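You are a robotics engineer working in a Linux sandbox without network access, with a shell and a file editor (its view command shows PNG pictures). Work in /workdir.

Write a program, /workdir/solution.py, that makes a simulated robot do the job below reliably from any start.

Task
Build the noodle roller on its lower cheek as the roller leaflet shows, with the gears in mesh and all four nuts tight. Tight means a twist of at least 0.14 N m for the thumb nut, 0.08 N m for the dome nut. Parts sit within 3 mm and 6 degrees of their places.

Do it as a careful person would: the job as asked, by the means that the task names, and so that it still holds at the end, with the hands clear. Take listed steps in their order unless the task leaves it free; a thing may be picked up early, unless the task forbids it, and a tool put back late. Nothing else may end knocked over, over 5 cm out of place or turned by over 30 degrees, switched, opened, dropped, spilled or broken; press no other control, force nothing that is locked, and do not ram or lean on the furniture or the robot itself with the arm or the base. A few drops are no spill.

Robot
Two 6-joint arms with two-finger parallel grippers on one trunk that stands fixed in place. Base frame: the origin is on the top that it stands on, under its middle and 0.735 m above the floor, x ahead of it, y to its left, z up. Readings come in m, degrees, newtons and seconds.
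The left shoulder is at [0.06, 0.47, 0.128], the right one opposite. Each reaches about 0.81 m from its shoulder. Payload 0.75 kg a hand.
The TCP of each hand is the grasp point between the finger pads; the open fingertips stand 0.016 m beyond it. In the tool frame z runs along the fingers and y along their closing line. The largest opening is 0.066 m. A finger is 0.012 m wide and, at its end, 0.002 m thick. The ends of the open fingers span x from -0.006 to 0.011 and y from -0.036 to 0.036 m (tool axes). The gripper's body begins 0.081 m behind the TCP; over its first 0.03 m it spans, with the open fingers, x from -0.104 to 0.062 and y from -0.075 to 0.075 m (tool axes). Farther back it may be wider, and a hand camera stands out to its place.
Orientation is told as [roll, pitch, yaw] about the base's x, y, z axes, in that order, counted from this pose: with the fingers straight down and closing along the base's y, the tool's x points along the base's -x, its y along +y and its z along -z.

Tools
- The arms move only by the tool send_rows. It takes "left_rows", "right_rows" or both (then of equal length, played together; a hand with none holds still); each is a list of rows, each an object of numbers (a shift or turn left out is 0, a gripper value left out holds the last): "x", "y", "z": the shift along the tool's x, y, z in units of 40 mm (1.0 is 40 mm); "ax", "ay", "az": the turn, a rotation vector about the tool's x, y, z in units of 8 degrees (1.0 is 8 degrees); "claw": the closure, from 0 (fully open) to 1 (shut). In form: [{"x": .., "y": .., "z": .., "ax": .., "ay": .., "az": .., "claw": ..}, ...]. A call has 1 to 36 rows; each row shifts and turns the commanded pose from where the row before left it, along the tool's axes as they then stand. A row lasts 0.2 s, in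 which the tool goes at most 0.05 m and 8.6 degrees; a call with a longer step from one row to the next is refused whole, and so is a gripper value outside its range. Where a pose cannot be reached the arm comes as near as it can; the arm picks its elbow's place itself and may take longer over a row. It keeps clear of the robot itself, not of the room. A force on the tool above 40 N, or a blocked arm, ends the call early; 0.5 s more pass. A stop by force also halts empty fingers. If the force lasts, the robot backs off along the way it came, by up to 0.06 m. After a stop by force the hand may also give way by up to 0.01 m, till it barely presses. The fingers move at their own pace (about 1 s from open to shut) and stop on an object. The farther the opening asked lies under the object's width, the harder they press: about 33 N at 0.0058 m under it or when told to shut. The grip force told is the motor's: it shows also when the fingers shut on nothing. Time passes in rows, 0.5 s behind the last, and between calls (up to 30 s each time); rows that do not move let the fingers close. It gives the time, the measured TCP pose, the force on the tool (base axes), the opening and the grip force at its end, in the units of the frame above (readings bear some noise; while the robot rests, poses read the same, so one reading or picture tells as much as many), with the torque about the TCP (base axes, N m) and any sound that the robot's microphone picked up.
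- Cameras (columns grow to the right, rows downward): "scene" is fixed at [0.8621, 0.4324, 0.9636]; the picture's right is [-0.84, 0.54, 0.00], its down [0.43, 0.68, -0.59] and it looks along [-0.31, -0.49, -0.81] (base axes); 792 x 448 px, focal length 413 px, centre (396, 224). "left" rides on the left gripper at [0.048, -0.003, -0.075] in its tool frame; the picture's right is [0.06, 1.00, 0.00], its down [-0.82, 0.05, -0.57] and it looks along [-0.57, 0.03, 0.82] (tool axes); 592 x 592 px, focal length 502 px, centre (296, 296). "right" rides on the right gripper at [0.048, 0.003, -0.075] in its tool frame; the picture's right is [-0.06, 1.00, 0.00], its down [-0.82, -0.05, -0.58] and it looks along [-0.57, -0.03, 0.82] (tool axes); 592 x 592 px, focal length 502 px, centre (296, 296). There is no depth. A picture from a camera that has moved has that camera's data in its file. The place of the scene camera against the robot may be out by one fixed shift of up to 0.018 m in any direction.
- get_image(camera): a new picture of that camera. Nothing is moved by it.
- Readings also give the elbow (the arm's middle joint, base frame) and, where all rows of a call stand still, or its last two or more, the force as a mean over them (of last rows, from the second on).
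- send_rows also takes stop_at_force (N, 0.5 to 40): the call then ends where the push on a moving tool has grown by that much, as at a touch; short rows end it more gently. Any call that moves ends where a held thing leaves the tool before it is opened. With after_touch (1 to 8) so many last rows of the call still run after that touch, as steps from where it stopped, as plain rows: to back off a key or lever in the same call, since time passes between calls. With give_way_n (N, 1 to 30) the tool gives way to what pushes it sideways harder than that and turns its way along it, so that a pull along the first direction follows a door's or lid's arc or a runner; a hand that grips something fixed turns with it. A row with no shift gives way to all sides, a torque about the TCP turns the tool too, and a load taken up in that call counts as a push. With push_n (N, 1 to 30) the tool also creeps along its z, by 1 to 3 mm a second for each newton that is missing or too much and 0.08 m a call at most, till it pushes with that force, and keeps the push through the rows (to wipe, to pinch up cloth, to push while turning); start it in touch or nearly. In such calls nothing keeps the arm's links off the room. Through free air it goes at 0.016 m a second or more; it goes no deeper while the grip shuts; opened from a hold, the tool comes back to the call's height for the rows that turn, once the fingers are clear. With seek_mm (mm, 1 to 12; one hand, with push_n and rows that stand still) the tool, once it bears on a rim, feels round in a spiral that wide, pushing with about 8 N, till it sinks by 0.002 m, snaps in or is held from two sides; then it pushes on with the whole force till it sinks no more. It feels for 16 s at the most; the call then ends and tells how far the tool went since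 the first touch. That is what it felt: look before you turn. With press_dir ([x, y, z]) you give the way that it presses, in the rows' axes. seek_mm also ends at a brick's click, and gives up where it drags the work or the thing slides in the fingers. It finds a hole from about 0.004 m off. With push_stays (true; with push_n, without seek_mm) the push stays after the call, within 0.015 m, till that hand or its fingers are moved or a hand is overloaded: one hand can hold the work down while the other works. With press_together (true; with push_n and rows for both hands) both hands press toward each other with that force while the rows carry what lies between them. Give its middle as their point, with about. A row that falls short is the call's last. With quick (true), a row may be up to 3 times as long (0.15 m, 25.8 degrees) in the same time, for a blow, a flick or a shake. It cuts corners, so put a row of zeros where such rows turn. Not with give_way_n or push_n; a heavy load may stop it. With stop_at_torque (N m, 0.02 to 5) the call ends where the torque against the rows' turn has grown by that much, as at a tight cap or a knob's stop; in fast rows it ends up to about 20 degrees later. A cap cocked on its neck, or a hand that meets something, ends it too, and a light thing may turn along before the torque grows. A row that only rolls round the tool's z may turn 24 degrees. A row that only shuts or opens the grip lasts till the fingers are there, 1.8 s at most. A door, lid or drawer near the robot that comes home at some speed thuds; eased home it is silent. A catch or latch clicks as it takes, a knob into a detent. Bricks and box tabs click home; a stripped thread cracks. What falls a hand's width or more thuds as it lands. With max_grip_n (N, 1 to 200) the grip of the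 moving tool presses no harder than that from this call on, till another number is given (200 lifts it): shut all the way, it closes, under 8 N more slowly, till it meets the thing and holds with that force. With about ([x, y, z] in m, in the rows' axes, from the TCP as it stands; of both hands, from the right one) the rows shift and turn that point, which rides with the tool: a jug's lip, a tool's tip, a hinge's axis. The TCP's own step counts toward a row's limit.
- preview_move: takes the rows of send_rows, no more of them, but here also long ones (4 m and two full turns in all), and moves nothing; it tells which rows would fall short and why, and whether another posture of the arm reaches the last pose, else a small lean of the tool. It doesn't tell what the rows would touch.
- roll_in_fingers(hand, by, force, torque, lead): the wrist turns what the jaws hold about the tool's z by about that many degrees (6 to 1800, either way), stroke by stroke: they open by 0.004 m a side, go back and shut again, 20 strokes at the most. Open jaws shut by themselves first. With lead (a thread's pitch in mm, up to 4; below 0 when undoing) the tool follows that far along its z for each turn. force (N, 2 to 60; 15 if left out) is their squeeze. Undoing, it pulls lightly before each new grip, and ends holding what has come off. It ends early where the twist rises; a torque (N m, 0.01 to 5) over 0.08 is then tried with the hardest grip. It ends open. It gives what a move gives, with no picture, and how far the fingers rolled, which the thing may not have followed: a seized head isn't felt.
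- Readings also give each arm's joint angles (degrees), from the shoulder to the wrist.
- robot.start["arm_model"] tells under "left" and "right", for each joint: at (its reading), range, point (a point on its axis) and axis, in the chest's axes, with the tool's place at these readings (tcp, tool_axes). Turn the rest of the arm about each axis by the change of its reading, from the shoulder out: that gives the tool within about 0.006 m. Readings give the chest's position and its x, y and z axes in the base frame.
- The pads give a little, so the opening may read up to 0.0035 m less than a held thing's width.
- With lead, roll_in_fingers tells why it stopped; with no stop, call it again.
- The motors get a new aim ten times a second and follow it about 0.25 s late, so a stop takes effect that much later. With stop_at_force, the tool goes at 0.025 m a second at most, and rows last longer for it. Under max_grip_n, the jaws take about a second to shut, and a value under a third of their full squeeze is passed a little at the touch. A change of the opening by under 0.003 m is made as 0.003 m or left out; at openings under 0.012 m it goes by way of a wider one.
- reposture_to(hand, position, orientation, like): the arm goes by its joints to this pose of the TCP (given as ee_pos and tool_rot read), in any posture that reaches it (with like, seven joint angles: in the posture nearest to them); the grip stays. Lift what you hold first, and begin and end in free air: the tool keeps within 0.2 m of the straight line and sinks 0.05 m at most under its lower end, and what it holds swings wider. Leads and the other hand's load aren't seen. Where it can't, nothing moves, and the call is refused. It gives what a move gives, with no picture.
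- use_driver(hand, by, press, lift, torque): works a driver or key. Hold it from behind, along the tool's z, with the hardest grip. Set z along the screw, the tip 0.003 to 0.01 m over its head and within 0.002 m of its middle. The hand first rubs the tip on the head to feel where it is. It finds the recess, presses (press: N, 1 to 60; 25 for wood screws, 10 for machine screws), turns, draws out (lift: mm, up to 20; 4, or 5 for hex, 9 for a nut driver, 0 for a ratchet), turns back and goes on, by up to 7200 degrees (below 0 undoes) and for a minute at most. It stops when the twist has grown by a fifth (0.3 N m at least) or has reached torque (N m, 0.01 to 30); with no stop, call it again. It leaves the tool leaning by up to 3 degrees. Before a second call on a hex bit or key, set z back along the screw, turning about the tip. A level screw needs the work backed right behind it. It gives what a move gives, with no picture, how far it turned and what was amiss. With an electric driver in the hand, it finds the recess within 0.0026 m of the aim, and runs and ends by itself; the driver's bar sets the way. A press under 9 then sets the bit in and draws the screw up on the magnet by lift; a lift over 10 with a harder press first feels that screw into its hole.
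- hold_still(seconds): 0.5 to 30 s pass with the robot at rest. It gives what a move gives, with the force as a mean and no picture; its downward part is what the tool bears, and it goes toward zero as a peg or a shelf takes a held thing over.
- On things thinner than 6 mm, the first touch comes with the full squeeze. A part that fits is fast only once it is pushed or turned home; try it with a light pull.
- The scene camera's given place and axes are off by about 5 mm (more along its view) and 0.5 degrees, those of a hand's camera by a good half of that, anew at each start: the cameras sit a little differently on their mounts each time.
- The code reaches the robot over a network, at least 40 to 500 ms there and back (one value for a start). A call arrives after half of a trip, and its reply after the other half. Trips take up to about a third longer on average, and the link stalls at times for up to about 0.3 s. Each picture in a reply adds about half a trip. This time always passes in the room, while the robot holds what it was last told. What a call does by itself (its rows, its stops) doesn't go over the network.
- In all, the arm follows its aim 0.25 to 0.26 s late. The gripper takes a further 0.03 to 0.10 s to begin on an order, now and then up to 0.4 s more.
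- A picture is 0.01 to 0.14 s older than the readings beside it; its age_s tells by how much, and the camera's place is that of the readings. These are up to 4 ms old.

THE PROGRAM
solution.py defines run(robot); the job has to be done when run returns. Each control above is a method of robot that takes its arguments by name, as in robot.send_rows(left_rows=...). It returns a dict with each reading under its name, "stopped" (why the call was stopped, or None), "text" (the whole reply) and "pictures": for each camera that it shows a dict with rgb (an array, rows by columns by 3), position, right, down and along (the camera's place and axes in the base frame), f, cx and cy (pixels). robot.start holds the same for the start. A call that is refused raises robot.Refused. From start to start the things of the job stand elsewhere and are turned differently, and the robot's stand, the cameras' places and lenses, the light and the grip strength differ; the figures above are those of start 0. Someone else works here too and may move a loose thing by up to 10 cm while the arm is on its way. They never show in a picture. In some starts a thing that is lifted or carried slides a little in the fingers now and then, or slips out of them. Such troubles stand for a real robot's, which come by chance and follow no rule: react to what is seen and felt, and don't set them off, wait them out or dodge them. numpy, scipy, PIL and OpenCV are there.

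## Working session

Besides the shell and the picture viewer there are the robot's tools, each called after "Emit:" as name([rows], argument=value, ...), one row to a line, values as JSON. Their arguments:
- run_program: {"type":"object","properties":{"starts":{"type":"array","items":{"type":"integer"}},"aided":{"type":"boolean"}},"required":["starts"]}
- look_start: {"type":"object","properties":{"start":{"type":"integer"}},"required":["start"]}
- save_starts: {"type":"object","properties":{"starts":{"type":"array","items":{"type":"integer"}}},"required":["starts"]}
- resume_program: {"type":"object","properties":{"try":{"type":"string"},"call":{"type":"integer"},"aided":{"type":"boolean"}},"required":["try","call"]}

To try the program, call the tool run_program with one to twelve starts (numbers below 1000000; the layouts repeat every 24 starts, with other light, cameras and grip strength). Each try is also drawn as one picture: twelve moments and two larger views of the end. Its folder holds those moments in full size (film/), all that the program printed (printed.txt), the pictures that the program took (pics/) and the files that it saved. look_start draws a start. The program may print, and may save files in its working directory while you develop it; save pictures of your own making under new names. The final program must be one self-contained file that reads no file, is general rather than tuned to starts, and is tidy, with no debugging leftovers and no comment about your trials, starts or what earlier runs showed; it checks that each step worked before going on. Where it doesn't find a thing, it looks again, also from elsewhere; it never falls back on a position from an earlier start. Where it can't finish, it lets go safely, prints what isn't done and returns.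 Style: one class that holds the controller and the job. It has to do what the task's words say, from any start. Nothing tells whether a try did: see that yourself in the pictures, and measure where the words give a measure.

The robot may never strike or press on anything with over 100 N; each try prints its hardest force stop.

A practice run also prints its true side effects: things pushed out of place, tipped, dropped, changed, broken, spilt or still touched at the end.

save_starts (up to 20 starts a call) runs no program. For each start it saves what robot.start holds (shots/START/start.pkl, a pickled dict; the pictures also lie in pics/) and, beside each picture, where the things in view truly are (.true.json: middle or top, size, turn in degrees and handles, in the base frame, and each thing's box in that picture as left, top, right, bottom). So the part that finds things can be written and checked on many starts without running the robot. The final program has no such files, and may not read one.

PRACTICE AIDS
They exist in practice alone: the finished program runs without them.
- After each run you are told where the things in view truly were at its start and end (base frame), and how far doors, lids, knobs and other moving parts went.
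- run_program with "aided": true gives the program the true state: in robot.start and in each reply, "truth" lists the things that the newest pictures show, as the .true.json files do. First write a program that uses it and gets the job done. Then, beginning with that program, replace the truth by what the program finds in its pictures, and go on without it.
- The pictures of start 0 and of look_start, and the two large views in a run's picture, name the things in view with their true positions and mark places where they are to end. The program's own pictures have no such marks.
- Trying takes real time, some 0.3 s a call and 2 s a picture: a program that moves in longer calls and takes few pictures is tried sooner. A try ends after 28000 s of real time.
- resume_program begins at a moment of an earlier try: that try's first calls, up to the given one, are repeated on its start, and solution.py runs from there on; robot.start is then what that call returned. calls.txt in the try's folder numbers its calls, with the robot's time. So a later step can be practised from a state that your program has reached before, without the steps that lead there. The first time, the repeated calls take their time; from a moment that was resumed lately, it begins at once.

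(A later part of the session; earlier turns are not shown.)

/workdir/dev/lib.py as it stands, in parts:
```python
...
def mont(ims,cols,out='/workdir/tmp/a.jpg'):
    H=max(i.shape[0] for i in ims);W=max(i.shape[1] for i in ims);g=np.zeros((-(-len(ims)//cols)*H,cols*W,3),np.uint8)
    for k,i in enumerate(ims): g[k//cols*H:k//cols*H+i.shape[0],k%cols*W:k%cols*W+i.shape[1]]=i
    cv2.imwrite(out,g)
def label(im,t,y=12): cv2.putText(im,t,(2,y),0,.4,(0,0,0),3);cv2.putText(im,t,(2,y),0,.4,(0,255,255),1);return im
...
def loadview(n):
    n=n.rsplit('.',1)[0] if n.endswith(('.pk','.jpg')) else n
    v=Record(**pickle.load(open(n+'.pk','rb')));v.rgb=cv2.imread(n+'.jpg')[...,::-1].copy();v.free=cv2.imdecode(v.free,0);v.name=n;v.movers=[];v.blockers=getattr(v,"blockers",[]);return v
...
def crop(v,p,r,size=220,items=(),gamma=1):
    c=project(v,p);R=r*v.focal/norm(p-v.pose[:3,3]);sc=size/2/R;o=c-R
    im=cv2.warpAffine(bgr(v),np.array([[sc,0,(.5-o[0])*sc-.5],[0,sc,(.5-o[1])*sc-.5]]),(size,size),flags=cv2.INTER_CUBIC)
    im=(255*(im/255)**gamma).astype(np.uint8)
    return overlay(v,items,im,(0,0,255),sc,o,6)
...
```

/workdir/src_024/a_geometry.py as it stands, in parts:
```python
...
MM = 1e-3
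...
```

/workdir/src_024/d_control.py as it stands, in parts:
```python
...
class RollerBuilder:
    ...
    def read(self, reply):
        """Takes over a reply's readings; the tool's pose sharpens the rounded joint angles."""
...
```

```bash
cd /workdir && sed -n '/^\[135 /,/^\[213 /p' runs/024_start56/log.txt | cut -c1-150; ls runs/024_start56/v | grep jpg | sed -n '33,52p' | tr '\n' ' '; cat dev/show.py
```

```text
[135 242s] grip bush [ 0.23 -0.19 -0.    0.02 -0.03 -0.02] 0.87 0.0239
[135 242s] see [ 0.04 -0.05 -0.    0.22 -0.   -0.27] 0.91 A [-0.07 -0.07  0.02 -0.36  0.97 -0.53] O [-0.29  0.19 -0.56] M [ 0.18 -0.31]
[139 248s]  low 8 0 0.0 [0.96 1.2  8.91]
[140 252s]  low 2 2 1.3 [-0.32 -0.07  0.46]
[145 256s] see [-0.46 -0.13 -0.    0.33 -0.   -0.5 ] 0.85 A [-0.08 -0.07 -0.05 -0.17  1.19 -0.37] O [-0.19  0.42 -0.49] M [ 0.15 -0.26]
[145 256s] seated bush [ 0.33  0.27 -0.07] yaw 0.0
[145 256s] CHECK short roller
[149 267s] pick short roller right L30 c5  [-0.01 -0.15  0.02] 0.81
[157 274s] grip short roller [ 0.51  1.73 -0.14  0.03 -0.22  0.58] 0.80 0.0112
[161 281s] grip short roller [-0.09  0.69 -0.58  0.12 -0.03  0.49] 0.78 0.0112
[161 281s] see [ 0.09 -0.26  0.03  0.03  0.07 -0.3 ] 0.80 A [-0.1  -0.09 -0.05 -0.42  0.62 -0.17] O [-0.76  0.15 -0.11] M [-0.04  0.14]
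[167 291s]  low 8 0 0.0 [ 1.62  1.95 10.91]
[168 292s]  low 8 0 0.0 [ 2.34  3.3  11.02]
[169 296s]  low 2 2 1.3 [ 1.12  1.59 11.08]
[170 299s]  low 2 4 1.3 [ 0.78  0.93 10.85]
[173 301s] grip short roller [-0.43 -1.95 -3.97 -1.95  0.02  3.11] 0.80 0.011
[173 301s] see [-0.03 -0.25 -0.94 -0.07  0.04 -0.39] 0.81 A [-0.1  -0.05  0.25  0.63  0.05 -0.39] O [-0.39  0.09 -0.35] M [0.2  0.08]
[176 304s] grip short roller [ 0.1   0.27  0.18  0.07 -0.03  0.31] 0.82 0.011
[176 304s] see [-0.06 -0.36  0.68 -0.07  0.02 -0.24] 0.81 A [-0.08 -0.06  0.22  0.5   0.13 -0.23] O [-0.56  0.19 -0.14] M [0.21 0.08]
[179 309s]  low 8 0 0.0 [ 1.48  2.07 13.94]
[180 312s]  low 2 2 1.3 [ 0.44 -0.02  9.49]
[181 314s]  low 8 0 0.0 [ 0.52 -0.71  1.76]
[182 315s]  low 8 0 0.0 [ 0.56 -0.33  0.02]
[187 319s] see [ 0.07 -0.47 -2.17  0.   -0.01 -0.  ] 0.81 A [-0.14 -0.06  0.17  0.56 -0.31 -0.36] O [-0.69 -0.06  0.13] M [-0.04  0.03]
[187 319s] seated short roller [ 0.22  0.58 -0.06] yaw -6.2
[187 319s] CHECK long roller
[191 327s] pick long roller right L45 c7  [-0.06  0.13  0.  ] 0.73
[198 334s] grip long roller [-0.42  0.86 -0.87  0.82 -0.    0.37] 0.74 0.011
[202 343s] grip long roller [ 0.46  0.28  0.53  0.13 -0.    0.67] 0.78 0.011
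[202 343s] see [-0.06 -0.22  0.98 -0.08 -0.06 -0.53] 0.77 A [-0.08 -0.07  0.33  0.52  0.53 -0.29] O [-0.65  0.7  -0.09] M [ 0.01 -0.01]
[207 351s]  low 8 0 0.0 [-0.01  1.    6.97]
[208 353s]  low 8 0 0.0 [-0.23  0.92  0.71]
[213 356s] see [-0.05  0.01 -0.05 -0.04  0.   -0.21] 0.85 A [-0.07 -0.31  0.27  0.46  0.6  -0.22] O [-0.55  0.79  0.27] M [ 0.01 -0.  ]
0117.jpg 0118.jpg 0122.jpg 0130.jpg 0134.jpg 0135.jpg 0144.jpg 0145.jpg 0149.jpg 0157.jpg 0160.jpg 0161.jpg 0172.jpg 0173.jpg 0175.jpg 0176.jpg 0186.jpg 0187.jpg 0191.jpg 0198.jpg # show.py RUN cols n n n...  : views with the believed parts drawn
exec(open('/workdir/dev/lib.py').read())
run=sys.argv[1];ims=[]
for n in sys.argv[3:]:
    if ':' in n: run,n=n.split(':')
    v=loadview(f'/workdir/runs/{run}/v/{int(n.rstrip("r")):04d}');a=v.arm;T=a.base@forward(a,v.told+a.offsets)
    P=[(p['kind'],T@p['grip'] if p['held'] in(True,a.hand) else p['pose']) for p in v.parts]
    S=[s for k,p in P for s in solids_at(p,SHAPES[k].solids)];im=bgr(v)
    if not n.endswith('r'):
        for k,p in P: dots(im,outline_in(v,SHAPES[k].edges,p,S).pixels,(0,255,0),r=12)
    ims.append(label(im,n))
mont(ims,int(sys.argv[2]))
```

```bash
cd /workdir && cat > dev/zp.py <<'E'
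# zp.py RUN x,y,z(mm) radius(mm) cols n... : raw crops round a point
exec(open('/workdir/dev/lib.py').read())
run=sys.argv[1];p=np.array(list(map(float,sys.argv[2].split(','))))*MM;r=float(sys.argv[3])*MM
S=int(os.environ.get('S',240))
mont([label(crop(loadview(f'/workdir/runs/{run}/v/{int(n):04d}'),p,r,S,gamma=.8),n) for n in sys.argv[5:]],int(sys.argv[4]))
E
python3 dev/zp.py 024_start56 0,10,30 55 5 144 160 172 186 201 145 161 173 187 202
```

```text
(no output)
```

View /workdir/tmp/a.jpg

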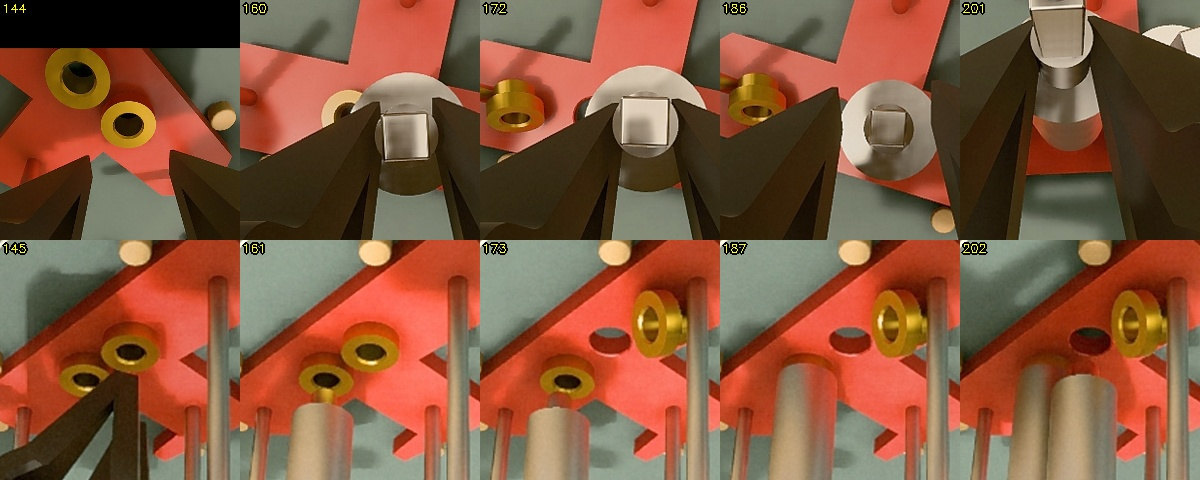

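```bash
cd /workdir && python3 dev/trace.py 024_start56 158 173 | cut -c1-200; grep -n "^16[0-9]\|^17[0-2]" runs/024_start56/calls.txt | cut -c1-120 | head -5; sed -n '/^\[90[0-5] /,/^\[93[0-9] /p' runs/024_start56/log.txt | cut -c1-150 | head; grep -h -A3 "not where it was" runs/024_*/log.txt | grep -v "^--" | cut -c1-110 | head -40
```

```text
158 r 20 tip [2.7 -11.7 152.2] cmd- [1.0 3.2 18.2] lead [0.15 -0.84 -1.35 -0.17 0.07 -0.37] F [-8.6 -14.4 -5.5] w11.2
159 r 4 tip [2.5 -13.0 145.5] cmd- [3.2 3.5 18.6] lead [-0.06 -0.43 -2.20 0.02 0.42 -0.23] F [-9.1 -13.8 -5.9] w11.2
160 img right
161 img left
162 r 4 tip [1.8 -12.1 140.8] cmd- [3.7 3.0 17.6] lead [-0.05 -0.27 -2.30 -0.16 0.62 -0.20] F [-7.6 -14.2 -6.3] w11.2
163 r 4 tip [1.3 -13.4 140.3] cmd- [4.2 4.0 17.7] lead [-0.09 -0.18 -2.47 -0.04 0.49 -0.49] F [-9.2 -14.7 -5.9] w11.0
164 r 4 tip [2.6 -13.2 139.9] cmd- [2.7 3.6 18.2] lead [-0.07 -0.81 -1.42 0.13 -0.16 -0.38] F [-8.3 -13.2 -5.7] w11.0
165 r 4 tip [1.4 -11.6 139.6] cmd- [3.9 2.1 18.7] lead [-0.10 -0.59 -1.89 -0.26 0.43 -0.35] F [-9.7 -14.7 -5.2] w11.0
166 r 4 tip [1.8 -13.2 140.7] cmd- [3.5 3.5 18.0] lead [-0.06 -0.23 -2.48 -0.00 0.76 -0.16] F [-8.4 -13.1 -5.3] w11.0
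167 r 3 tip [3.4 -11.6 135.4] cmd- [2.4 1.2 11.5] lead [-0.05 -0.56 -0.79 -0.22 -0.02 0.32] F [0.4 -0.4 1.1] w11.0
168 r 3 tip [3.9 -10.6 135.5] cmd- [1.9 1.3 5.8] lead [-0.07 0.02 -0.97 0.02 0.26 0.22] F [-0.7 -0.9 4.1] w11.0
169 r 13 tip [3.1 -12.0 135.5] cmd- [1.0 0.8 6.9] lead [-0.03 -0.11 -0.99 0.07 0.54 0.00] F [2.1 2.1 4.4] w11.0
170 r 13 tip [3.0 -12.8 135.3] cmd- [0.0 0.9 2.6] lead [-0.04 0.14 -0.76 0.34 0.48 -0.21] F [-0.3 -0.0 5.5] w11.0
171 r 5 tip [2.3 -13.0 145.9] cmd- [3.5 3.1 18.6] lead [-0.06 -0.38 -2.28 -0.06 0.55 -0.06] F [-9.0 -14.6 -6.7] w11.0
172 img right
173 img left
160:160 281.2 s get_image
161:161 281.4 s get_image
162:162 283.9 s send_rows
163:163 285.4 s send_rows
164:164 286.8 s send_rows
[901 1643s] see [0.19 0.28 0.   0.   0.08 0.05] 0.58 A [ 0.02 -0.06 -1.07 -0.08  0.43 -0.14] O [-0.33  0.67  0.28] M [0. 0.]
[901 1643s] height [ 0.75 -0.39 -0.43] was 0.0
[901 1643s] CHECK gear
[905 1654s] pick gear right L24 c3  [ 0.43  0.16 -0.  ] 0.09
[905 1654s] TROUBLE the gear is not where it was
[915 1670s] confirm gear [ 17.56   4.07 -35.13 -19.53  43.41   1.53] 0.14
[915 1670s] detect gear 0.85 [ -14. -204.   21.]
[920 1684s] pick gear right L-30 c3  [-0.62 -0.16  0.03] 0.88
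[928 1692s] grip gear [-0.43  0.34  0.04 -0.2  -0.08 -0.06] 0.91 0.0321
[932 1698s] grip gear [-0.07  0.05 -0.03 -0.31 -0.01  0.18] 0.86 0.0321
[393 671s] TROUBLE the bush is not where it was
[403 692s] confirm bush [ 0.    0.14 -0.05  0.11  0.02  0.35] 0.82
[408 701s] pick bush right L45 c3  [-0.12 -0.45  0.08] 0.74
[414 708s] grip bush [ 0.05  0.28 -0.    0.39  0.03  0.83] 0.71 0.0236
[767 1467s] TROUBLE the gear is not where it was
[778 1496s] confirm gear [ -5.56  30.01 -13.36  27.49  -3.61  -9.15] 0.29
[778 1496s] Traceback (most recent call last):
  File "solution.py", line 2404, in run
[821 1726s] TROUBLE the gear is not where it was
[830 1744s] confirm gear [ 1.13 -7.88  0.74  2.34  0.02 -1.55] 0.84
[834 1750s] pick gear left L-57 c7  [-0.03  0.07 -0.04] 0.85
[839 1758s] grip gear [ 0.06 -0.66 -0.31 -0.4   0.07  0.5 ] 0.80 0.0322
[905 1654s] TROUBLE the gear is not where it was
[915 1670s] confirm gear [ 17.56   4.07 -35.13 -19.53  43.41   1.53] 0.14
[915 1670s] detect gear 0.85 [ -14. -204.   21.]
[920 1684s] pick gear right L-30 c3  [-0.62 -0.16  0.03] 0.88
[385 598s] TROUBLE the thumb nut is not where it was
[395 617s] confirm thumb nut [ -8.78 -13.59  -8.38 -17.62  -6.73  -8.99] 0.16
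[395 617s] detect thumb nut 0.68 [   2. -168.   21.]
[400 631s] pick thumb nut right L-12 c2  [-0.13  0.2  -0.  ] 0.44
[565 1216s] TROUBLE the thumb nut is not where it was
[574 1237s] confirm thumb nut [  7.85   4.76  -5.78  17.97 -17.67  -5.14] 0.40
[574 1237s] detect thumb nut 0.67 [-82. 432.   9.]
[578 1250s] pick thumb nut left L51 c6  [0.07 0.84 0.02] 0.50
```

```bash
cd /workdir && sed -n '1,235p' src/c_vision.py
```

```text
# ---------------------------------------------------------------- pictures

def picture_pose(picture):
    axes = Rotation.from_matrix(np.array([picture["right"], picture["down"], picture["along"]]).T)
    return frame(axes.as_matrix(), picture["position"])


def make_view(picture, pose):
    rgb = np.ascontiguousarray(picture["rgb"], np.uint8)
    return Record(rgb=rgb, pose=pose, focal=picture["f"], centre=np.array([picture["cx"], picture["cy"]]) - 0.5,
                  free=np.ones(rgb.shape[:2], np.uint8), movers=[], blockers=[])


def project(view, points):
    local = (points - view.pose[:3, 3]) @ view.pose[:3, :3]
    return local[..., :2] / np.maximum(local[..., 2:], 5 * MM) * view.focal + view.centre


def sample(image, pixels, method=cv2.INTER_LINEAR):
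    """The image's values at pixel places of any shape; zero outside of it."""
    if not pixels.size:
        return np.zeros(pixels.shape[:-1] + image.shape[2:], image.dtype)
    table = np.clip(pixels, -9, 9999).astype(np.float32).reshape(-1, pixels.shape[-2], 2)
    return cv2.remap(image, table, None, method).reshape(pixels.shape[:-1] + image.shape[2:])


def in_sight(view, points, blockers=()):
    seen = sample(view.free, project(view, points), cv2.INTER_NEAREST) > 0
    seen[seen] = ~hidden(points[seen], view.pose[:3, 3], [*blockers, *view.blockers])
    return seen


def mask_fingers(view, mount, opening):
    camera = Record(pose=mount, focal=view.focal, centre=view.centre)
    finger = FINGER + (0, opening / 2, 0)
    for side in (-1, 1):
        for low, high in ((-0.035, 1), (-0.055, -0.03)):
            piece = finger[(finger[:, 2] > low) & (finger[:, 2] < high)] * (1, side, 1)
            cv2.fillConvexPoly(view.free, cv2.convexHull(project(camera, piece).round().astype(np.int32)), 0)
    view.free = cv2.erode(view.free, np.ones((11, 11)), borderValue=0)


def blurred(image, sigma):
    return cv2.GaussianBlur(image.astype(np.float32), (0, 0), sigma)


def light(view, sigma=0.8):
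    """Colours on a linear scale, on which a blurred edge keeps its place."""
    return blurred(cv2.LUT(view.rgb, (np.arange(256, dtype=np.float32) / 255) ** 2.2), sigma)


def redness(view):
    red, green, blue = cv2.split(blurred(view.rgb, 0.8))
    return np.clip((red - 2 * green + blue) / (red + 30), 0, 0.3) / 0.3


def white_line(view):
    """How much brighter than the mat around it each pixel is."""
    image = blurred(view.rgb, 0.8)
    red, green, blue = cv2.split(cv2.morphologyEx(image, cv2.MORPH_OPEN, np.ones((9, 9))))
    return blurred(np.log((image[..., 2] + 20) / (blue + 20)) * ((red < 1.1 * green) & (blue > 0.7 * green)), 1.2)


def outline_in(view, edges, pose, blockers=(), rim_only=False):
    """Those edge samples of a model that show in a view, with their pixels and outward normals."""
    sight = placed(inverse(pose), view.pose[:3, 3]) - edges[:, :3]
    first, second = (sight * edges[:, 6:9]).sum(1) > 0, (sight * edges[:, 9:12]).sum(1) > 0
    rim = first != second
    shown = np.flatnonzero(rim if rim_only else rim | (first & (edges[:, 12] > 0)))
    shown = shown[in_sight(view, placed(pose, edges[shown, :3]), blockers)]
    edges = edges[shown]
    points = placed(pose, edges[:, :3])
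    pixels = project(view, points)
    along = project(view, placed(pose, edges[:, :3] + edges[:, 3:6] * edges[:, 13:])) - pixels
    normals = unit(along[:, ::-1] * (1, -1))
    outward = project(view, placed(pose, edges[:, :3] + (edges[:, 6:9] + edges[:, 9:12]) * MM)) - pixels
    normals[(normals * outward).sum(1) < 0] *= -1
    return Record(points=points, pixels=pixels, normals=normals, lengths=norm(along))


def snap(image, outline, reach, ridge=False):
    """For each sample, how far along its normal the nearest strong edge (or ridge) lies, and its strength."""
    steps = np.arange(-reach - 1, reach + 1.1, 0.5)
    profile = sample(image, outline.pixels[:, None] + outline.normals[:, None] * steps[:, None], cv2.INTER_CUBIC)
    response = profile[:, 1:-1] if ridge else profile[:, :-2] - profile[:, 2:]
    if response.ndim == 3:
        response = norm(response / (profile.mean(1, keepdims=True) + 0.012))
    before, here, after = response[:, :-2], response[:, 1:-1], response[:, 2:]
    peaks = np.maximum(here, 0) * ((here >= before) & (here > after))
    best = (np.sqrt(peaks) * np.exp(-(steps[2:-2] / reach) ** 2)).argmax(1)
    rows = np.arange(len(best))
    before, here, after = before[rows, best], here[rows, best], after[rows, best]
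    fine = 0.25 * (before - after) / np.minimum(before - 2 * here + after, -1e-6)
    return steps[best + 2] + np.clip(fine, -0.25, 0.25), peaks[rows, best]


def fit_motions(freedoms, measure, reaches):
    """The motions that bring models onto measured edges, and the information gained about them.

    Each freedom is a pivot frame and how far things may turn about (degrees) and move along (mm) its axes.
    measure(motions, reach) yields (view, outline, offsets, weights, numbers of the motions that move the outline).
    """
    spreads = np.array([spread for _, spread in freedoms]) * np.repeat([np.radians(1), MM], 3)
    prior, change = np.diag(1 / spreads.ravel() ** 2), np.zeros(spreads.shape)
    motions, information = [np.eye(4)] * len(freedoms), None
    for reach in reaches:
        slopes, offsets, weights = [np.zeros((0, change.size))], [[]], [[]]
        for view, outline, offset, weight, movers in measure(motions, reach):
            local = (outline.points - view.pose[:3, 3]) @ view.pose[:3, :3]
            pull = np.c_[outline.normals, -(outline.normals * local[:, :2]).sum(1) / local[:, 2]]
            pull = (pull * view.focal / local[:, 2:]) @ view.pose[:3, :3].T
            slopes.append(np.zeros((len(pull), change.size)))
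            for k in movers:
                axes, origin = freedoms[k][0][:3, :3], freedoms[k][0][:3, 3]
                levers = (outline.points - origin) @ axes - change[k, 3:]
                slopes[-1][:, 6 * k:6 * k + 6] = np.c_[np.cross(levers, pull @ axes), pull @ axes]
            offsets.append(offset)
            weights.append(weight)
        slopes, offsets, weights = np.vstack(slopes), np.concatenate(offsets), np.concatenate(weights)
        step = np.zeros(change.size)
        for scale in reach * np.array([1, 0.5, 0.3, 0.25]):
            trust = weights / (1 + ((offsets - slopes @ step) / scale) ** 2) ** 2 / (0.5 * reach) ** 2
            information = slopes.T @ (slopes * trust[:, None])
            step = np.linalg.solve(information + prior, slopes.T @ (trust * offsets) - prior @ change.ravel())
        change += step.reshape(change.shape)
        motions = [pivot @ twist(part) @ inverse(pivot) for (pivot, _), part in zip(freedoms, change)]
    return motions, information


def slide(image, outline, reach, step):
    """The pixel shift at which the image falls off most across an outline, and the sum of that fall."""
    shifts = np.stack(grid(*[np.arange(-reach, reach + 1, step)] * 2), 1)[:, None]
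    across = outline.normals * step
    fall = sample(image, outline.pixels - across + shifts) - sample(image, outline.pixels + across + shifts)
    best = fall.sum(1).argmax()
    return shifts[best, 0], fall[best].sum()


def locate_camera(view, cheeks, blockers, doubt):
    """The camera's pose by the board's white line and the cheeks, with its information in the camera's axes.

    doubt is how many degrees the view's pose may be off.
    """
    red, line, crisp = redness(view), white_line(view), light(view)[..., 0] * 3
    cheek_edges = np.vstack([np.c_[placed(pose, CHEEK[:, :3]), (CHEEK[:, 3:12].reshape(-1, 3) @ pose[:3, :3].T)
                                   .reshape(-1, 9), CHEEK[:, 12:]] for pose in cheeks])
    board = np.eye(4)
    if doubt > 2:
        soft, wide = blurred(red, 3), Record(**{**vars(view), "free": np.ones_like(view.free)})
        for reach, step in ((120, 5), (20, 2)):
            trials = []
            for roll in (-7.5, -5, -2.5, 0, 2.5, 5, 7.5):
                rolled = view.pose @ spin("z", roll) @ inverse(view.pose) @ board
                (right, down), score = slide(soft, outline_in(wide, cheek_edges, rolled), reach, step)
                aside = twist(np.r_[-down, right, 0, 0, 0, 0] / (1.06 * view.focal))
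                trials.append((score, view.pose @ aside @ inverse(view.pose) @ rolled))
            board = max(trials, key=lambda trial: trial[0])[1]

    def measure(motions, reach):
        pose = motions[0] @ board
        outline = outline_in(view, cheek_edges, pose, solids_at(pose, blockers), rim_only=reach < 10)
        offsets, strength = snap(red if reach > 3 else crisp, outline, reach)
        yield view, outline, offsets, np.clip(strength / 0.1, 0, 1) ** 2, [0]
        if reach < 10:
            outline = outline_in(view, BOARD_LINE, pose, solids_at(pose, blockers))
            offsets, strength = snap(line, outline, 4 * reach if reach > 5 else reach, ridge=True)
            yield view, outline, offsets, np.clip(strength / 0.15, 0, 1) ** 2 * (strength > 0.04), [0]

    reaches = (14, 10, 10, 9, 9, 6, 5, 3, 2, 2) if doubt > 2 else (9, 9, 6, 5, 3, 2, 2)
    (motion,), information = fit_motions([(view.pose, [doubt] * 3 + [4 * doubt] * 3)], measure, reaches)
    return inverse(motion @ board) @ view.pose, information


CHEEK = np.array(CHEEK_EDGES)


def locate_mount(views, mount):
    """Where the camera truly sits on the hand, from the open fingertips in its pictures."""
    samples = []
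    for side in (-1, 1):
        near, far = (FINGERTIP / MM + (x, side * FULL_OPENING / MM / 2, 0) for x in (5.1, -5.1))
        for a, b, out in ((near, far, (0, -side, 0)), (far, far + (-4.6, side * 0.5, -20), (0, -side, 0)),
                          (near, near + FINGER_RIDGE * (1, side, 1), (1, 0, 0))):
            samples += edge(a, b, out, out, True, 0.6)
    samples = np.array(samples)
    camera = Record(pose=mount, focal=views[0].focal, centre=views[0].centre)
    darkness = -3 * np.sqrt(np.mean([light(view)[..., 1] for view in views], axis=0))

    def outline_at(pose):
        pixels = project(camera, placed(pose, samples[:, :3]))
        normals = unit(project(camera, placed(pose, samples[:, :3] + samples[:, 3:6] * MM)) - pixels)[:, ::-1] * (1, -1)
        outward = project(camera, placed(pose, samples[:, :3] + samples[:, 6:9] * MM)) - pixels
        normals *= np.sign((normals * outward).sum(1))[:, None]
        return Record(points=placed(pose, samples[:, :3]), pixels=pixels, normals=normals)

    def measure(motions, reach):
        outline = outline_at(motions[0] @ guess)
        offsets, strength = snap(darkness, outline, reach)
        yield camera, outline, offsets, np.clip(strength / 0.1, 0, 1) ** 2, [0]

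    soft, trials = blurred(darkness, 3), []
    for depth in np.arange(-12, 13, 2) * MM:
        (right, down), score = slide(soft, outline_at(shift(*mount[:3, 2] * depth)), 60, 4)
        trials.append((score, *mount[:3, :3] @ (right * 0.1 / camera.focal, down * 0.1 / camera.focal, depth)))
    guess = shift(*max(trials)[1:])
    (motion,), _ = fit_motions([(shift(*FINGERTIP), [0.01, 0.01, 0.4, 5, 5, 5])], measure, (14, 8, 4, 2, 2))
    return inverse(motion @ guess) @ mount


FINGER_RIDGE = np.array([2.6, 5.3, -12])


def plan_view(view, image, height, xs, ys):
    """The image as seen from above, on a level plane."""
    x, y = np.meshgrid(xs, ys, indexing="ij")
    return sample(image, project(view, np.stack([x, y, height + 0 * x], -1)))


def find_board(view):
    """The board's pose in the frame of the scene camera's given pose, and how well it matches (0 to 1)."""
    cell = 4 * MM
    xs, ys = np.arange(0.05, 1.0, cell), np.arange(-0.72, 0.72, cell)
    red, green, blue = cv2.split(blurred(view.rgb, 0.8))
    mat = plan_view(view, np.clip((1.17 - red / (green + 1)) * 8, 0, 1) * (green > 35), BOARD_TOP, xs, ys)
    paint = plan_view(view, redness(view), 0.028, xs, ys)
    best = (-np.inf, None)
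    for yaw in np.arange(-24, 24.1, 1.5):
        def drawn(*outlines):
            image = np.zeros((121, 221), np.float32)
            for outline in outlines:
                cells = (outline - (85, 0)) @ spin("z", yaw)[:2, :2].T * MM / cell + (60, 110)
                cv2.fillPoly(image, [(cells[:, ::-1] * 8).round().astype(np.int32)], 1, shift=3)
            return image
```

```bash
cd /workdir && sed -n '335,570p' src/c_vision.py
```

```text
    return confirmed / total


# ---------------------------------------------------------------- finding loose parts

def ramp(values, low, high):
    return np.clip((values - low) / (high - low), 0, 1)


def colour_logs(view):
    """Red against green, green against blue, and brightness."""
    red, green, blue = cv2.split(np.log(light(view, 1.2) + 0.002))
    return cv2.merge([red - green, green - blue, green])


def mat_colour(view, blockers):
    x, y = grid(np.arange(-0.05, 0.22, 0.01), np.arange(-0.35, 0.35, 0.01))
    points = np.c_[x, y, np.full_like(x, BOARD_TOP)]
    logs = sample(colour_logs(view), project(view, points[in_sight(view, points, blockers)]))
    return np.r_[np.median(logs[:, :2], axis=0), np.percentile(logs[:, 2], 75)] if len(logs) > 100 else None


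def tints(view):
    """How much each pixel looks like each material, judged against the mat."""
    warm, yellow, bright = cv2.split(colour_logs(view) - view.mat.astype(np.float32))
    neutral = ramp(warm - 1.2 * yellow, 0.1, 0.24) * ramp(warm, 0.15, 0.25) * ramp(warm, 0.65, 0.55)
    dark = ramp(warm, 0.2, 0.3) * ramp(bright, -0.7, -1.1) * (warm < 1.1) * (yellow < 1.0)
    ground = cv2.morphologyEx(np.where(view.free, blurred(yellow, 3), 9), cv2.MORPH_OPEN, np.ones((111, 111)))
    maps = {"brass": ramp(yellow, 0.7, 1.4) * ramp(yellow - ground, 0.4, 0.9) * (bright > -1.6),
            "black": np.maximum(neutral * ramp(bright, 0.1, -0.3), dark),
            "white": neutral * ramp(bright, 0, 0.5), "steel": neutral * ramp(bright, -0.7, -0.3), "red": ramp(warm, 1.1, 1.4)}
    return {name: cv2.morphologyEx(image, cv2.MORPH_OPEN, np.ones((3, 3) if name == "brass" else (9, 9)))
            for name, image in maps.items()}


def tint_peaks(views, blockers):
    """For each material, the lone spots just above the bench where the views agree on it, by falling strength."""
    cell = 4 * MM
    xs, ys = np.arange(-0.23, 0.39, cell), np.arange(-0.54, 0.54, cell)
    x, y = grid(xs, ys)
    outside = distances(np.c_[x, y, 0 * x], BOARD).reshape(len(xs), len(ys))
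    height = 0.021 - BOARD_TOP * ramp(outside, 0, 0.02)
    points, seen, sums = np.c_[x, y, height.ravel()], 0, {}
    large = [solid for solid in blockers if solid.half.max() > 0.03]
    for view in views:
        sight = norm(points - view.pose[:3, 3]) < 0.52
        sight[sight] = in_sight(view, points[sight], large)
        sight = sight.reshape(len(xs), len(ys))
        seen = seen + sight
        for name, image in tints(view).items():
            sums[name] = sums.get(name, 0) + sight * plan_view(view, image, height, xs, ys)
    disc, peaks = cv2.getStructuringElement(cv2.MORPH_ELLIPSE, (17, 17)), {}
    for name, total in sums.items():
        expanse = cv2.morphologyEx(np.uint8(blurred((total + 0.01) / (seen + 0.01), 1) > 0.15), cv2.MORPH_OPEN, disc)
        share = blurred((total / (seen + 0.5)) ** 2 * (1 - cv2.dilate(expanse, np.ones((3, 3)))), 1.6)
        share *= np.exp(-outside / 0.05)
        tops = np.flatnonzero((share == cv2.dilate(share, np.ones((7, 7)))) & (share > 0.01))
        peaks[name] = [(share.flat[top], points[top]) for top in sorted(tops, key=share.item, reverse=True)]
    return peaks


def edge_maps(view):
    """For eight directions and every pixel, how much an edge stands out there."""
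    image = np.log(view.light + 0.012)
    right, down = cv2.Sobel(image, -1, 1, 0) / 8, cv2.Sobel(image, -1, 0, 1) / 8
    angles = np.arange(8) * np.pi / 8
    across = [norm(right * np.cos(angle) + down * np.sin(angle)) for angle in angles]
    maps = [np.maximum(across[k] - 1.5 * across[k - 4], 0) for k in range(8)]
    maps = [image / (image + 0.12) for image in maps]
    return np.array([blurred(image, 0.9) - 0.7 * blurred(image, 3) - 0.06 for image in maps]) * view.free


def edge_windows(view, half):
    """The edge maps in the window round each pixel."""
    maps = np.pad(edge_maps(view), ((0, 0), (half, half), (half, half)))
    return np.lib.stride_tricks.sliding_window_view(maps, (2 * half + 1,) * 2, axis=(1, 2))


def scan(shape, pose, views, pivot, spread, blockers):
    """A few unlike poses, out of many within a wide spread, at which a model's outline lies best on edges."""
    def scored(changes):
        motions = shift(*changes[:, 3:].T)
        motions[:, :3, :3] = Rotation.from_rotvec(changes[:, :3]).as_matrix()
        motions, scores = pivot @ motions @ inverse(pivot), np.zeros(len(changes))
        for view, maps, outline in sights:
            every = 1 + len(outline.points) // 200
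            points = outline.points[::every] @ motions[:, :3, :3].swapaxes(1, 2) + motions[:, None, :3, 3]
            pixels = np.clip(project(view, points) + 1.5, 0, np.array(maps.shape[:0:-1]) - 1).astype(int)
            directions = np.round(heading(outline.normals[::every]) / 22.5).astype(int) % 8
            scores += maps[directions, pixels[..., 1], pixels[..., 0]] @ outline.lengths[::every] * every
        order = np.argsort(-scores)[:400]
        return changes[order], motions[order] @ pose

    def unlike(poses, count):
        middles, axes = poses[:, :3] @ np.r_[shape.middle, 1], poses[:, :3, 2 * (shape.period < 360):3]
        marks, kept = np.c_[middles, 0.6 * shape.radius * axes.reshape(len(poses), -1)], [0]
        for index, mark in enumerate(marks):
            if len(kept) < count and norm(marks[kept] - mark).min() > 2.5 * MM / sharpness:
                kept.append(index)
        return kept

    sharpness, solids = min(1.2, 0.055 / shape.radius), solids_at(pose, shape.solids) + list(blockers)
    sights = [(view, np.pad(edge_maps(view), ((0, 0), (1, 1), (1, 1))),
               outline_in(Record(**{**vars(view), "free": np.ones_like(view.free)}), shape.edges, pose, solids))
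              for view in closeups(views, placed(pose, shape.middle), shape.radius + 12 * MM, sharpness)]
    scales, chance = spread * np.repeat([np.radians(1), MM], 3), np.random.default_rng(0)
    leaders = np.zeros((1, 6))
    for share, draws, count in ((1, 4000, 40), (0.35, 2000, 16), (0.15, 1000, 8), (0.07, 500, 4)):
        changes, poses = scored(np.vstack([leaders, np.resize(leaders, (draws, 6)) + chance.normal(0, share, (draws, 6)) * scales]))
        kept = unlike(poses, count)
        leaders = changes[kept]
    return poses[kept]


def track(shape, pose, views, pivot, spread, blockers, enough, gain=0.06):
    """A model's pose fitted to the views, and the share seen of it; if that is not enough, a wider spread is scanned."""
    def fitted(guess, first_reaches):
        for sharpness, reaches in ((1.6, first_reaches), (4, (4, 3, 2, 2))):
            close = closeups(views, placed(guess, shape.middle), shape.radius + 5 * MM, sharpness)
            guess = fit_shape(shape, guess, close, spread, reaches, blockers, pivot)
        return guess, agreement(shape, guess, close, blockers)

    fits, spread = [fitted(pose, (6, 5, 4, 3))], np.array(spread)
    if fits[0][1] < enough:
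        wider = (fitted(guess, (4, 3, 3)) for guess in scan(shape, pose, views, pivot, 3 * spread * (spread >= 1), blockers))
        fits += [fit for fit in wider if fit[1] > fits[0][1] + gain]
    return max(fits, key=lambda fit: fit[1])


def search(shape, attitudes, views, place, reach, blockers, grounds):
    """The pose of a part that rests near a place, in one of these attitudes on one of these heights, and its share seen."""
    views = varied([view for view in views if in_sight(view, place[None] + (0, 0, 8 * MM), blockers)[0]], place, 5)
    coarse, half = closeups(views[:4], place, shape.radius + reach, 1.4), int(1.4 * reach / MM) + 12
    if not coarse:
        return None, 0.0
    windows = [edge_windows(view, half) for view in coarse]
    steps = np.arange(-reach, reach + MM, 1.5 * MM)
    shifts = np.stack(grid(steps, steps, grounds - np.mean(grounds)), 1)
    cells = [np.clip(np.round(project(view, place + shifts) - project(view, place)), -half, half).astype(int) + half
             for view in coarse]
    guesses, near = [], [solid for solid in blockers if distances(place, solid) < 1.5 * reach]
    for attitude in attitudes:
        pose = resting(shape, attitude, (*place[:2], np.mean(grounds)))
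        score = np.zeros(len(shifts))
        for view, window, cell in zip(coarse, windows, cells):
            outline = outline_in(view, shape.edges, pose, solids_at(pose, shape.solids[:4]))
            columns, rows = np.round(outline.pixels).astype(int).T
            seen = window[np.round(heading(outline.normals) / 22.5).astype(int) % 8, rows, columns]
            score += np.tensordot(outline.lengths.astype(np.float32), seen, 1)[cell[:, 1], cell[:, 0]]
        for solid in near:
            score *= distances(placed(pose, shape.middle) + shifts, solid) > 2 * MM
        guesses.append((score.max(), shift(*shifts[score.argmax()]) @ pose))
    guesses = [pose for _, pose in sorted(guesses, key=lambda guess: -guess[0])]
    tilts = [round(float(tilt_of(pose))) for pose in guesses]
    guesses = [pose for rank, pose in enumerate(guesses) if tilts[:rank].count(tilts[rank]) < 2][:14]
    guesses = [fit_shape(shape, pose, coarse, [10, 10, 10, 3, 3, 3], (4, 3, 3, 2)) for pose in guesses]
    guesses.sort(key=lambda pose: -agreement(shape, pose, coarse, blockers))
    return best_fit(shape, guesses[:3], closeups(views, place, shape.radius + reach, 1.6), blockers)


def search_standing(shape, views, place, reach, blockers, ground):
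    """The same for a tall part that stands on end."""
    pose, views = shift(*place[:2], ground), varied(views, place, 4)
    return track(shape, pose, views, pose, [0.9, 0.9, 8, reach / MM / 7, reach / MM / 7, 0.5], blockers, 0.7)


def best_fit(shape, guesses, views, blockers):
    """Fits a resting part from each guess, and then from the best one's look-alikes."""
    def fitted(guess):
        pose = fit_shape(shape, guess, views, [8, 8, 8, 3, 3, 3], (4, 3, 2, 2), blockers)
        share = agreement(shape, pose, views, blockers)
        afloat = abs(clearance(placed(pose, shape.edges[:, :3]), 0, blockers)) / MM
        trust = 1 - 0.25 * ramp(afloat, 1.2, 3.5)
        return share * trust, pose

    best = max(map(fitted, guesses), key=lambda fit: fit[0])
    centred = best[1] @ shift(*shape.middle)
    turns = {0: [spin("x", 180)], 90: [spin("z", 30), spin("z", 60)], 360: []}[shape.period]
    alike = [centred @ turn @ shift(*-shape.middle) @ shift(z=lift) for turn in turns
             for lift in ([0] if shape.period else [0, -4 * MM, -8 * MM])]
    best = max([best, *map(fitted, alike)], key=lambda fit: fit[0])
    return best[1], best[0]


def at_rest(shape, pose):
    """A fitted pose, set exactly level on the board or the table where it nearly is so."""
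    middle, tilt = placed(pose, shape.middle), tilt_of(pose)
    reversible = shape is SHAPES["gear"] or shape is SHAPES["upper cheek"] or shape is SHAPES["sleeve"]
    if reversible and pose[2, 2] < pose[0, 2] / 3 - 1e-6:
        return at_rest(shape, pose @ shift(z=2 * shape.middle[2]) @ spin("x", 180))
    if not shape.period:
        pose = shift(*middle) @ spin("z", heading(pose[:3, 2])) @ spin("y", tilt) @ shift(*-shape.middle)
    level = shift(*middle) @ spin("z", yaw_of(pose)) @ spin("x", 180 * (tilt > 90)) @ shift(*-shape.middle)
    for ground in (0, BOARD_TOP):
        drop = placed(level, shape.edges[:, :3])[:, 2].min() - ground
        if abs(wrapped(tilt, 180)) < 9 and abs(drop) < 1.5 * MM:
            return shift(z=-drop) @ level
    return pose


def resting(shape, attitude, place):
    """The pose of a part that rests in an attitude with its middle over a place."""
    pose = attitude @ shift(*-shape.middle)
    return shift(*place) @ shift(z=-placed(pose, shape.edges[:, :3])[:, 2].min()) @ pose


def round_attitudes(tilts, phases=(0,)):
    return [spin("z", azimuth) @ spin("y", tilt) @ spin("z", phase) for tilt in tilts for phase in phases
            for azimuth in np.linspace(0, 360, 1 + int(27 * np.sin(np.radians(tilt))), endpoint=False)]


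def long_attitudes(leans, step=6):
    return [spin("z", yaw) @ spin("y", pitch) @ spin("x", roll) for pitch, roll in leans for yaw in range(0, 360, step)]


ANY_WAY = [round_attitudes([0, 180]), round_attitudes(range(15, 180, 15))]
CRANK_UP = long_attitudes([(12, 0), (0, 0), (26, 0)])
CRANK_OVER = long_attitudes([(pitch, roll) for pitch in (-12, 0, 12) for roll in (-95, 95)] + [(-12, 0)])
LYING = [long_attitudes([(90, 0)], 4), long_attitudes([(82, 0), (73, 0), (98, 0), (107, 0)], 4)]
ATTITUDES = {
    "bush": ANY_WAY, "dome nut": ANY_WAY, "thumb nut": ANY_WAY, "crank": [CRANK_UP, CRANK_OVER],
    "gear": [round_attitudes([0], (0, 7.5, 15, 22.5)), round_attitudes([15, 30, 45, 60, 75, 90], (0, 10, 20))],
    "sleeve": [LYING[0][:45], LYING[1][:180]], "short roller": LYING, "long roller": LYING,
    "upper cheek": [long_attitudes([(0, 0)], 3), long_attitudes([(10, 0), (-10, 0), (0, 8), (0, -8)])],
}
TALL = ("sleeve", "short roller", "long roller")
MATERIALS = {"red": ["upper cheek"], "white": ["gear"], "black": ["sleeve", "thumb nut"], "brass": ["bush", "dome nut"],
             "steel": ["crank", "long roller", "short roller"]}
ON_SIDE = long_attitudes([(90, 0)], 30)
RESTS = {**dict.fromkeys(["bush", "thumb nut", "dome nut", "sleeve", "gear"], [np.eye(4)] + ON_SIDE),
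         "crank": long_attitudes([(11, 0), (0, 89), (0, -89)], 30),
         "short roller": ON_SIDE, "long roller": ON_SIDE, "upper cheek": [np.eye(4)]}
```

```bash
cd /workdir && sed -n '278,336p' src/c_vision.py; sed -n '/^\[33[0-9] /,/^\[461 /p' runs/024_start46/log.txt | cut -c1-170 | head -40; ls runs/024_start46/v | grep jpg | awk -F. '$1>335 && $1<400 {printf "%s ",$1}'
```

```text
                     for image in (view.rgb[top:bottom, left:right], free))
        found.append(Record(rgb=rgb, free=free, pose=view.pose, focal=view.focal * zoom,
                            centre=(view.centre - (left, top) + 0.5) * zoom - 0.5,
                            movers=view.movers, blockers=view.blockers))
        found[-1].light = light(found[-1])
    return found


def varied(views, point, count):
    """So many views of a point that are near to it and differ in their direction."""
    chosen = []

    def worth(view):
        ray = view.pose[:3, 3] - point
        novelty = min([norm(unit(ray) - unit(other.pose[:3, 3] - point)) for other in chosen], default=1)
        return np.sqrt(novelty) / norm(ray)

    while len(chosen) < min(count, len(views)):
        chosen.append(max(views, key=worth))
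    return chosen


def fit_bodies(bodies, freedoms, views, reaches, blockers):
    """The motions that bring bodies (shape, pose, numbers of its motions) onto the edges in the close-ups."""
    def measure(motions, reach):
        for view in views:
            poses = [moved(pose, motions, movers + view.movers) for _, pose, movers in bodies]
            solids = [solid for body, pose in zip(bodies, poses) for solid in solids_at(pose, body[0].solids)]
            for (shape, _, movers), pose in zip(bodies, poses):
                outline = outline_in(view, shape.edges, pose, [*solids, *blockers])
                offsets, strength = snap(view.light, outline, reach)
                weights = np.clip(strength / 0.2, 0, 1) ** 2 * np.clip(outline.lengths / 4, 0, 1)
                yield view, outline, offsets, weights, movers + view.movers

    return fit_motions(freedoms, measure, reaches)[0]


def moved(pose, motions, movers):
    for k in movers:
        pose = motions[k] @ pose
    return pose


def fit_shape(shape, pose, views, spread, reaches, blockers=(), pivot=None):
    """The pose at which a part's edges meet those in the close-ups."""
    pivot = shift(*placed(pose, shape.middle)) if pivot is None else pivot
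    return fit_bodies([(shape, pose, [0])], [(pivot, spread)], views, reaches, blockers)[0] @ pose


def agreement(shape, pose, views, blockers=()):
    """The share of a part's outline that the close-ups confirm."""
    solids, confirmed, total = solids_at(pose, shape.solids) + list(blockers), 0.0, 15.0
    for view in views:
        outline = outline_in(view, shape.edges, pose, solids)
        offsets, strength = snap(view.light, outline, 3)
        confirmed += outline.lengths @ (np.exp(-(offsets / 1.2) ** 2) * np.clip(strength / 0.15 - 0.1, 0, 1))
        total += outline.lengths.sum()
    return confirmed / total

[331 605s] grip sleeve [-0.03  0.13  0.   -0.05  0.11  0.34] 0.89 0.0146
[335 611s] grip sleeve [-0.    0.01 -0.    0.04 -0.01 -0.51] 0.81 0.0146
[335 611s] see [-0.22 -0.31  0.    0.02 -0.06  0.6 ] 0.88 A [ 0.14 -0.29  0.42 -1.17 -1.47  0.11] O [-0.68  0.26  1.01] M [0.5  0.35]
[338 617s]  low 8 0 0.0 [ -0.49  -0.34 114.42]
[339 619s]  low 8 0 0.0 [ -0.17  -0.16 102.81]
[340 621s]  low 30 0 0.0 [ 0.18  0.05 68.48]
[341 623s]  low 30 0 0.0 [-0.22 -0.01 39.61]
[342 625s]  low 30 0 0.0 [ 0.14 -0.32  9.25]
[343 627s]  low 30 0 0.0 [-0.04  0.13  0.45]
[348 631s] see [ 0.27 -0.43 -0.    0.09  0.01 -0.32] 0.85 A [ 0.05 -0.18  0.61 -1.12 -1.47  0.01] O [-0.71  0.32  0.96] M [0.06 0.02]
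[348 631s] seated sleeve [-0.32 -0.39  0.16] yaw -0.2
[348 631s] CHECK upper cheek
[354 647s] pick upper cheek left L-12 c10  [0.5  0.07 0.04] 0.83
[363 657s] grip upper cheek [ 0.05 -0.48 -0.38 -0.28  0.1  -0.07] 0.77 0.0475
[364 660s]   !! send_rows ['stopped in row 6 (left hand): the held thing left the tool; the commanded pose is now the measured one']
[364 660s] TROUBLE the left arm reported: stopped in row 6 (left hand): the held thing left the tool; the commanded pose is now the measured one
[376 680s] confirm upper cheek [ -0.08  41.47   1.33 -16.45   2.02  28.51] 0.36
[376 680s] detect upper cheek 0.34 [122. 204.  21.]
[376 680s] detect upper cheek 0.37 [ 66.66 120.85  22.  ]
[461 811s] confirm gear [ 0.22 -0.84  0.4   1.12  0.46 -0.81] 0.70
0347 0348 0354 0363 0370 0373 0376 0379 0382 0385 0388 0391 0394 0397 
```

```bash
cd /workdir && S=330 python3 dev/zp.py 024_start46 70,220,30 120 3 370 373 376; grep -n "detect upper\|TROUBLE\|confirm upper" runs/024_start46/log.txt | cut -c1-90 | head -30;  sed -n '/^\[185 /,/^\[235 /p' runs/024_start46/log.txt | cut -c1-150 | head -24
```

```text
58:[198 362s] TROUBLE the long roller has shifted too far in the fingers
120:[364 660s] TROUBLE the left arm reported: stopped in row 6 (left hand): the held thing
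121:[376 680s] confirm upper cheek [ -0.08  41.47   1.33 -16.45   2.02  28.51] 0.36
122:[376 680s] detect upper cheek 0.34 [122. 204.  21.]
123:[376 680s] detect upper cheek 0.37 [ 66.66 120.85  22.  ]
133:[461 811s] detect upper cheek 0.22 [118. 212.  21.]
134:[461 811s] detect upper cheek 0.23 [ 62. 104.  21.]
135:[461 811s] TROUBLE no upper cheek is found within reach
145:[547 950s] detect upper cheek 0.29 [122. 208.  21.]
146:[547 950s] detect upper cheek 0.29 [114. 228.  21.]
147:[547 950s] TROUBLE no upper cheek is found within reach
157:[633 1090s] detect upper cheek 0.31 [118. 208.  21.]
158:[633 1090s] detect upper cheek 0.16 [ 94. 116.  21.]
159:[633 1090s] TROUBLE no upper cheek is found within reach
169:[719 1231s] detect upper cheek 0.24 [122. 208.  21.]
170:[719 1231s] TROUBLE no upper cheek is found within reach
180:[806 1369s] detect upper cheek 0.35 [118. 212.  21.]
181:[806 1369s] detect upper cheek 0.41 [ 22. 260.  21.]
182:[806 1369s] TROUBLE no upper cheek is found within reach
[185 346s]  low 2 2 1.3 [ 2.06  0.26 12.79]
[186 349s]  low 2 4 1.3 [ 1.12  0.07 12.64]
[189 351s] grip long roller [-0.08 -3.62  3.98  0.14  0.02  0.68] 0.68 0.0113
[189 351s] see [ 0.06  0.01  1.79  0.03 -0.07 -0.11] 0.71 A [ 0.   -0.12  0.18 -0.92 -1.16 -0.28] O [-0.06 -0.16 -0.33] M [ 0.12 -0.16]
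[192 355s] grip long roller [ 0.08 -0.13 -4.74 -0.02 -0.06  0.02] 0.71 0.0113
[192 355s] see [-0.03 -0.   -0.32 -0.09 -0.03 -0.15] 0.75 A [ 0.09 -0.    0.29 -0.61 -0.85 -0.43] O [ 0.21  0.17 -0.5 ] M [ 0.07 -0.1 ]
[195 358s] grip long roller [-0.06 -0.26  3.51 -0.02  0.18  0.13] 0.70 0.0113
[195 358s] see [ 0.03  0.1   1.37  0.06 -0.07  0.03] 0.70 A [ 0.06 -0.06  0.14 -0.76 -1.53 -0.12] O [ 0.1  -0.56 -0.18] M [ 0.26 -0.17]
[198 362s] grip long roller [ 0.02 -0.08  0.99  0.07 -0.02 -0.01] 0.68 0.0113
[198 362s] see [-0.03  0.09  0.9  -0.11 -0.04 -0.06] 0.68 A [ 0.03 -0.01  0.39 -0.37 -1.45 -0.29] O [ 0.42 -0.39 -0.29] M [ 0.15 -0.19]
[198 362s] TROUBLE the long roller has shifted too far in the fingers
[204 389s] grip long roller [-0.05  0.06 -2.71  0.04  0.03 -0.  ] 0.75 0.0113
[209 395s]  low 8 0 0.0 [0.84 0.01 9.08]
[210 397s]  low 8 0 0.0 [ 0.53 -0.42  0.28]
[223 416s] confirm long roller [ 0.37 -0.14  1.12  0.1  -0.62  0.13] 0.73
[228 429s] pick long roller right L42 c8  [ 0.06 -0.45  0.01] 0.69
[234 436s] grip long roller [ 0.1   0.07  0.46 -0.7  -0.11 -0.71] 0.62 0.0111
[238 446s] grip long roller [ 0.17  0.16 -3.74  0.13  0.41  1.02] 0.63 0.0111
[238 446s] see [-0.34  0.01  0.53  0.14 -0.19  0.13] 0.70 A [ 0.03 -0.14  0.32 -1.02 -1.09 -0.22] O [-0.82  0.06  0.12] M [ 0.17 -0.23]
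[241 450s] grip long roller [ 0.31 -0.01 -0.54 -0.13  0.18 -0.22] 0.63 0.0111
[241 450s] see [-0.36  0.02  0.43  0.07 -0.21  0.14] 0.70 A [ 0.07 -0.07  0.3  -0.85 -1.32 -0.17] O [-0.66 -0.19  0.09] M [ 0.17 -0.22]
[246 460s]  low 8 0 0.0 [0.4  0.49 8.13]
[247 461s]  low 8 0 0.0 [ 0.08 -0.17 -0.16]
[252 465s] see [-0.08 -0.15  1.22  0.1  -0.13  0.37] 0.75 A [ 0.07 -0.14  0.26 -0.86 -1.13  0.08] O [-0.66  0.    0.52] M [-0.   -0.02]
```

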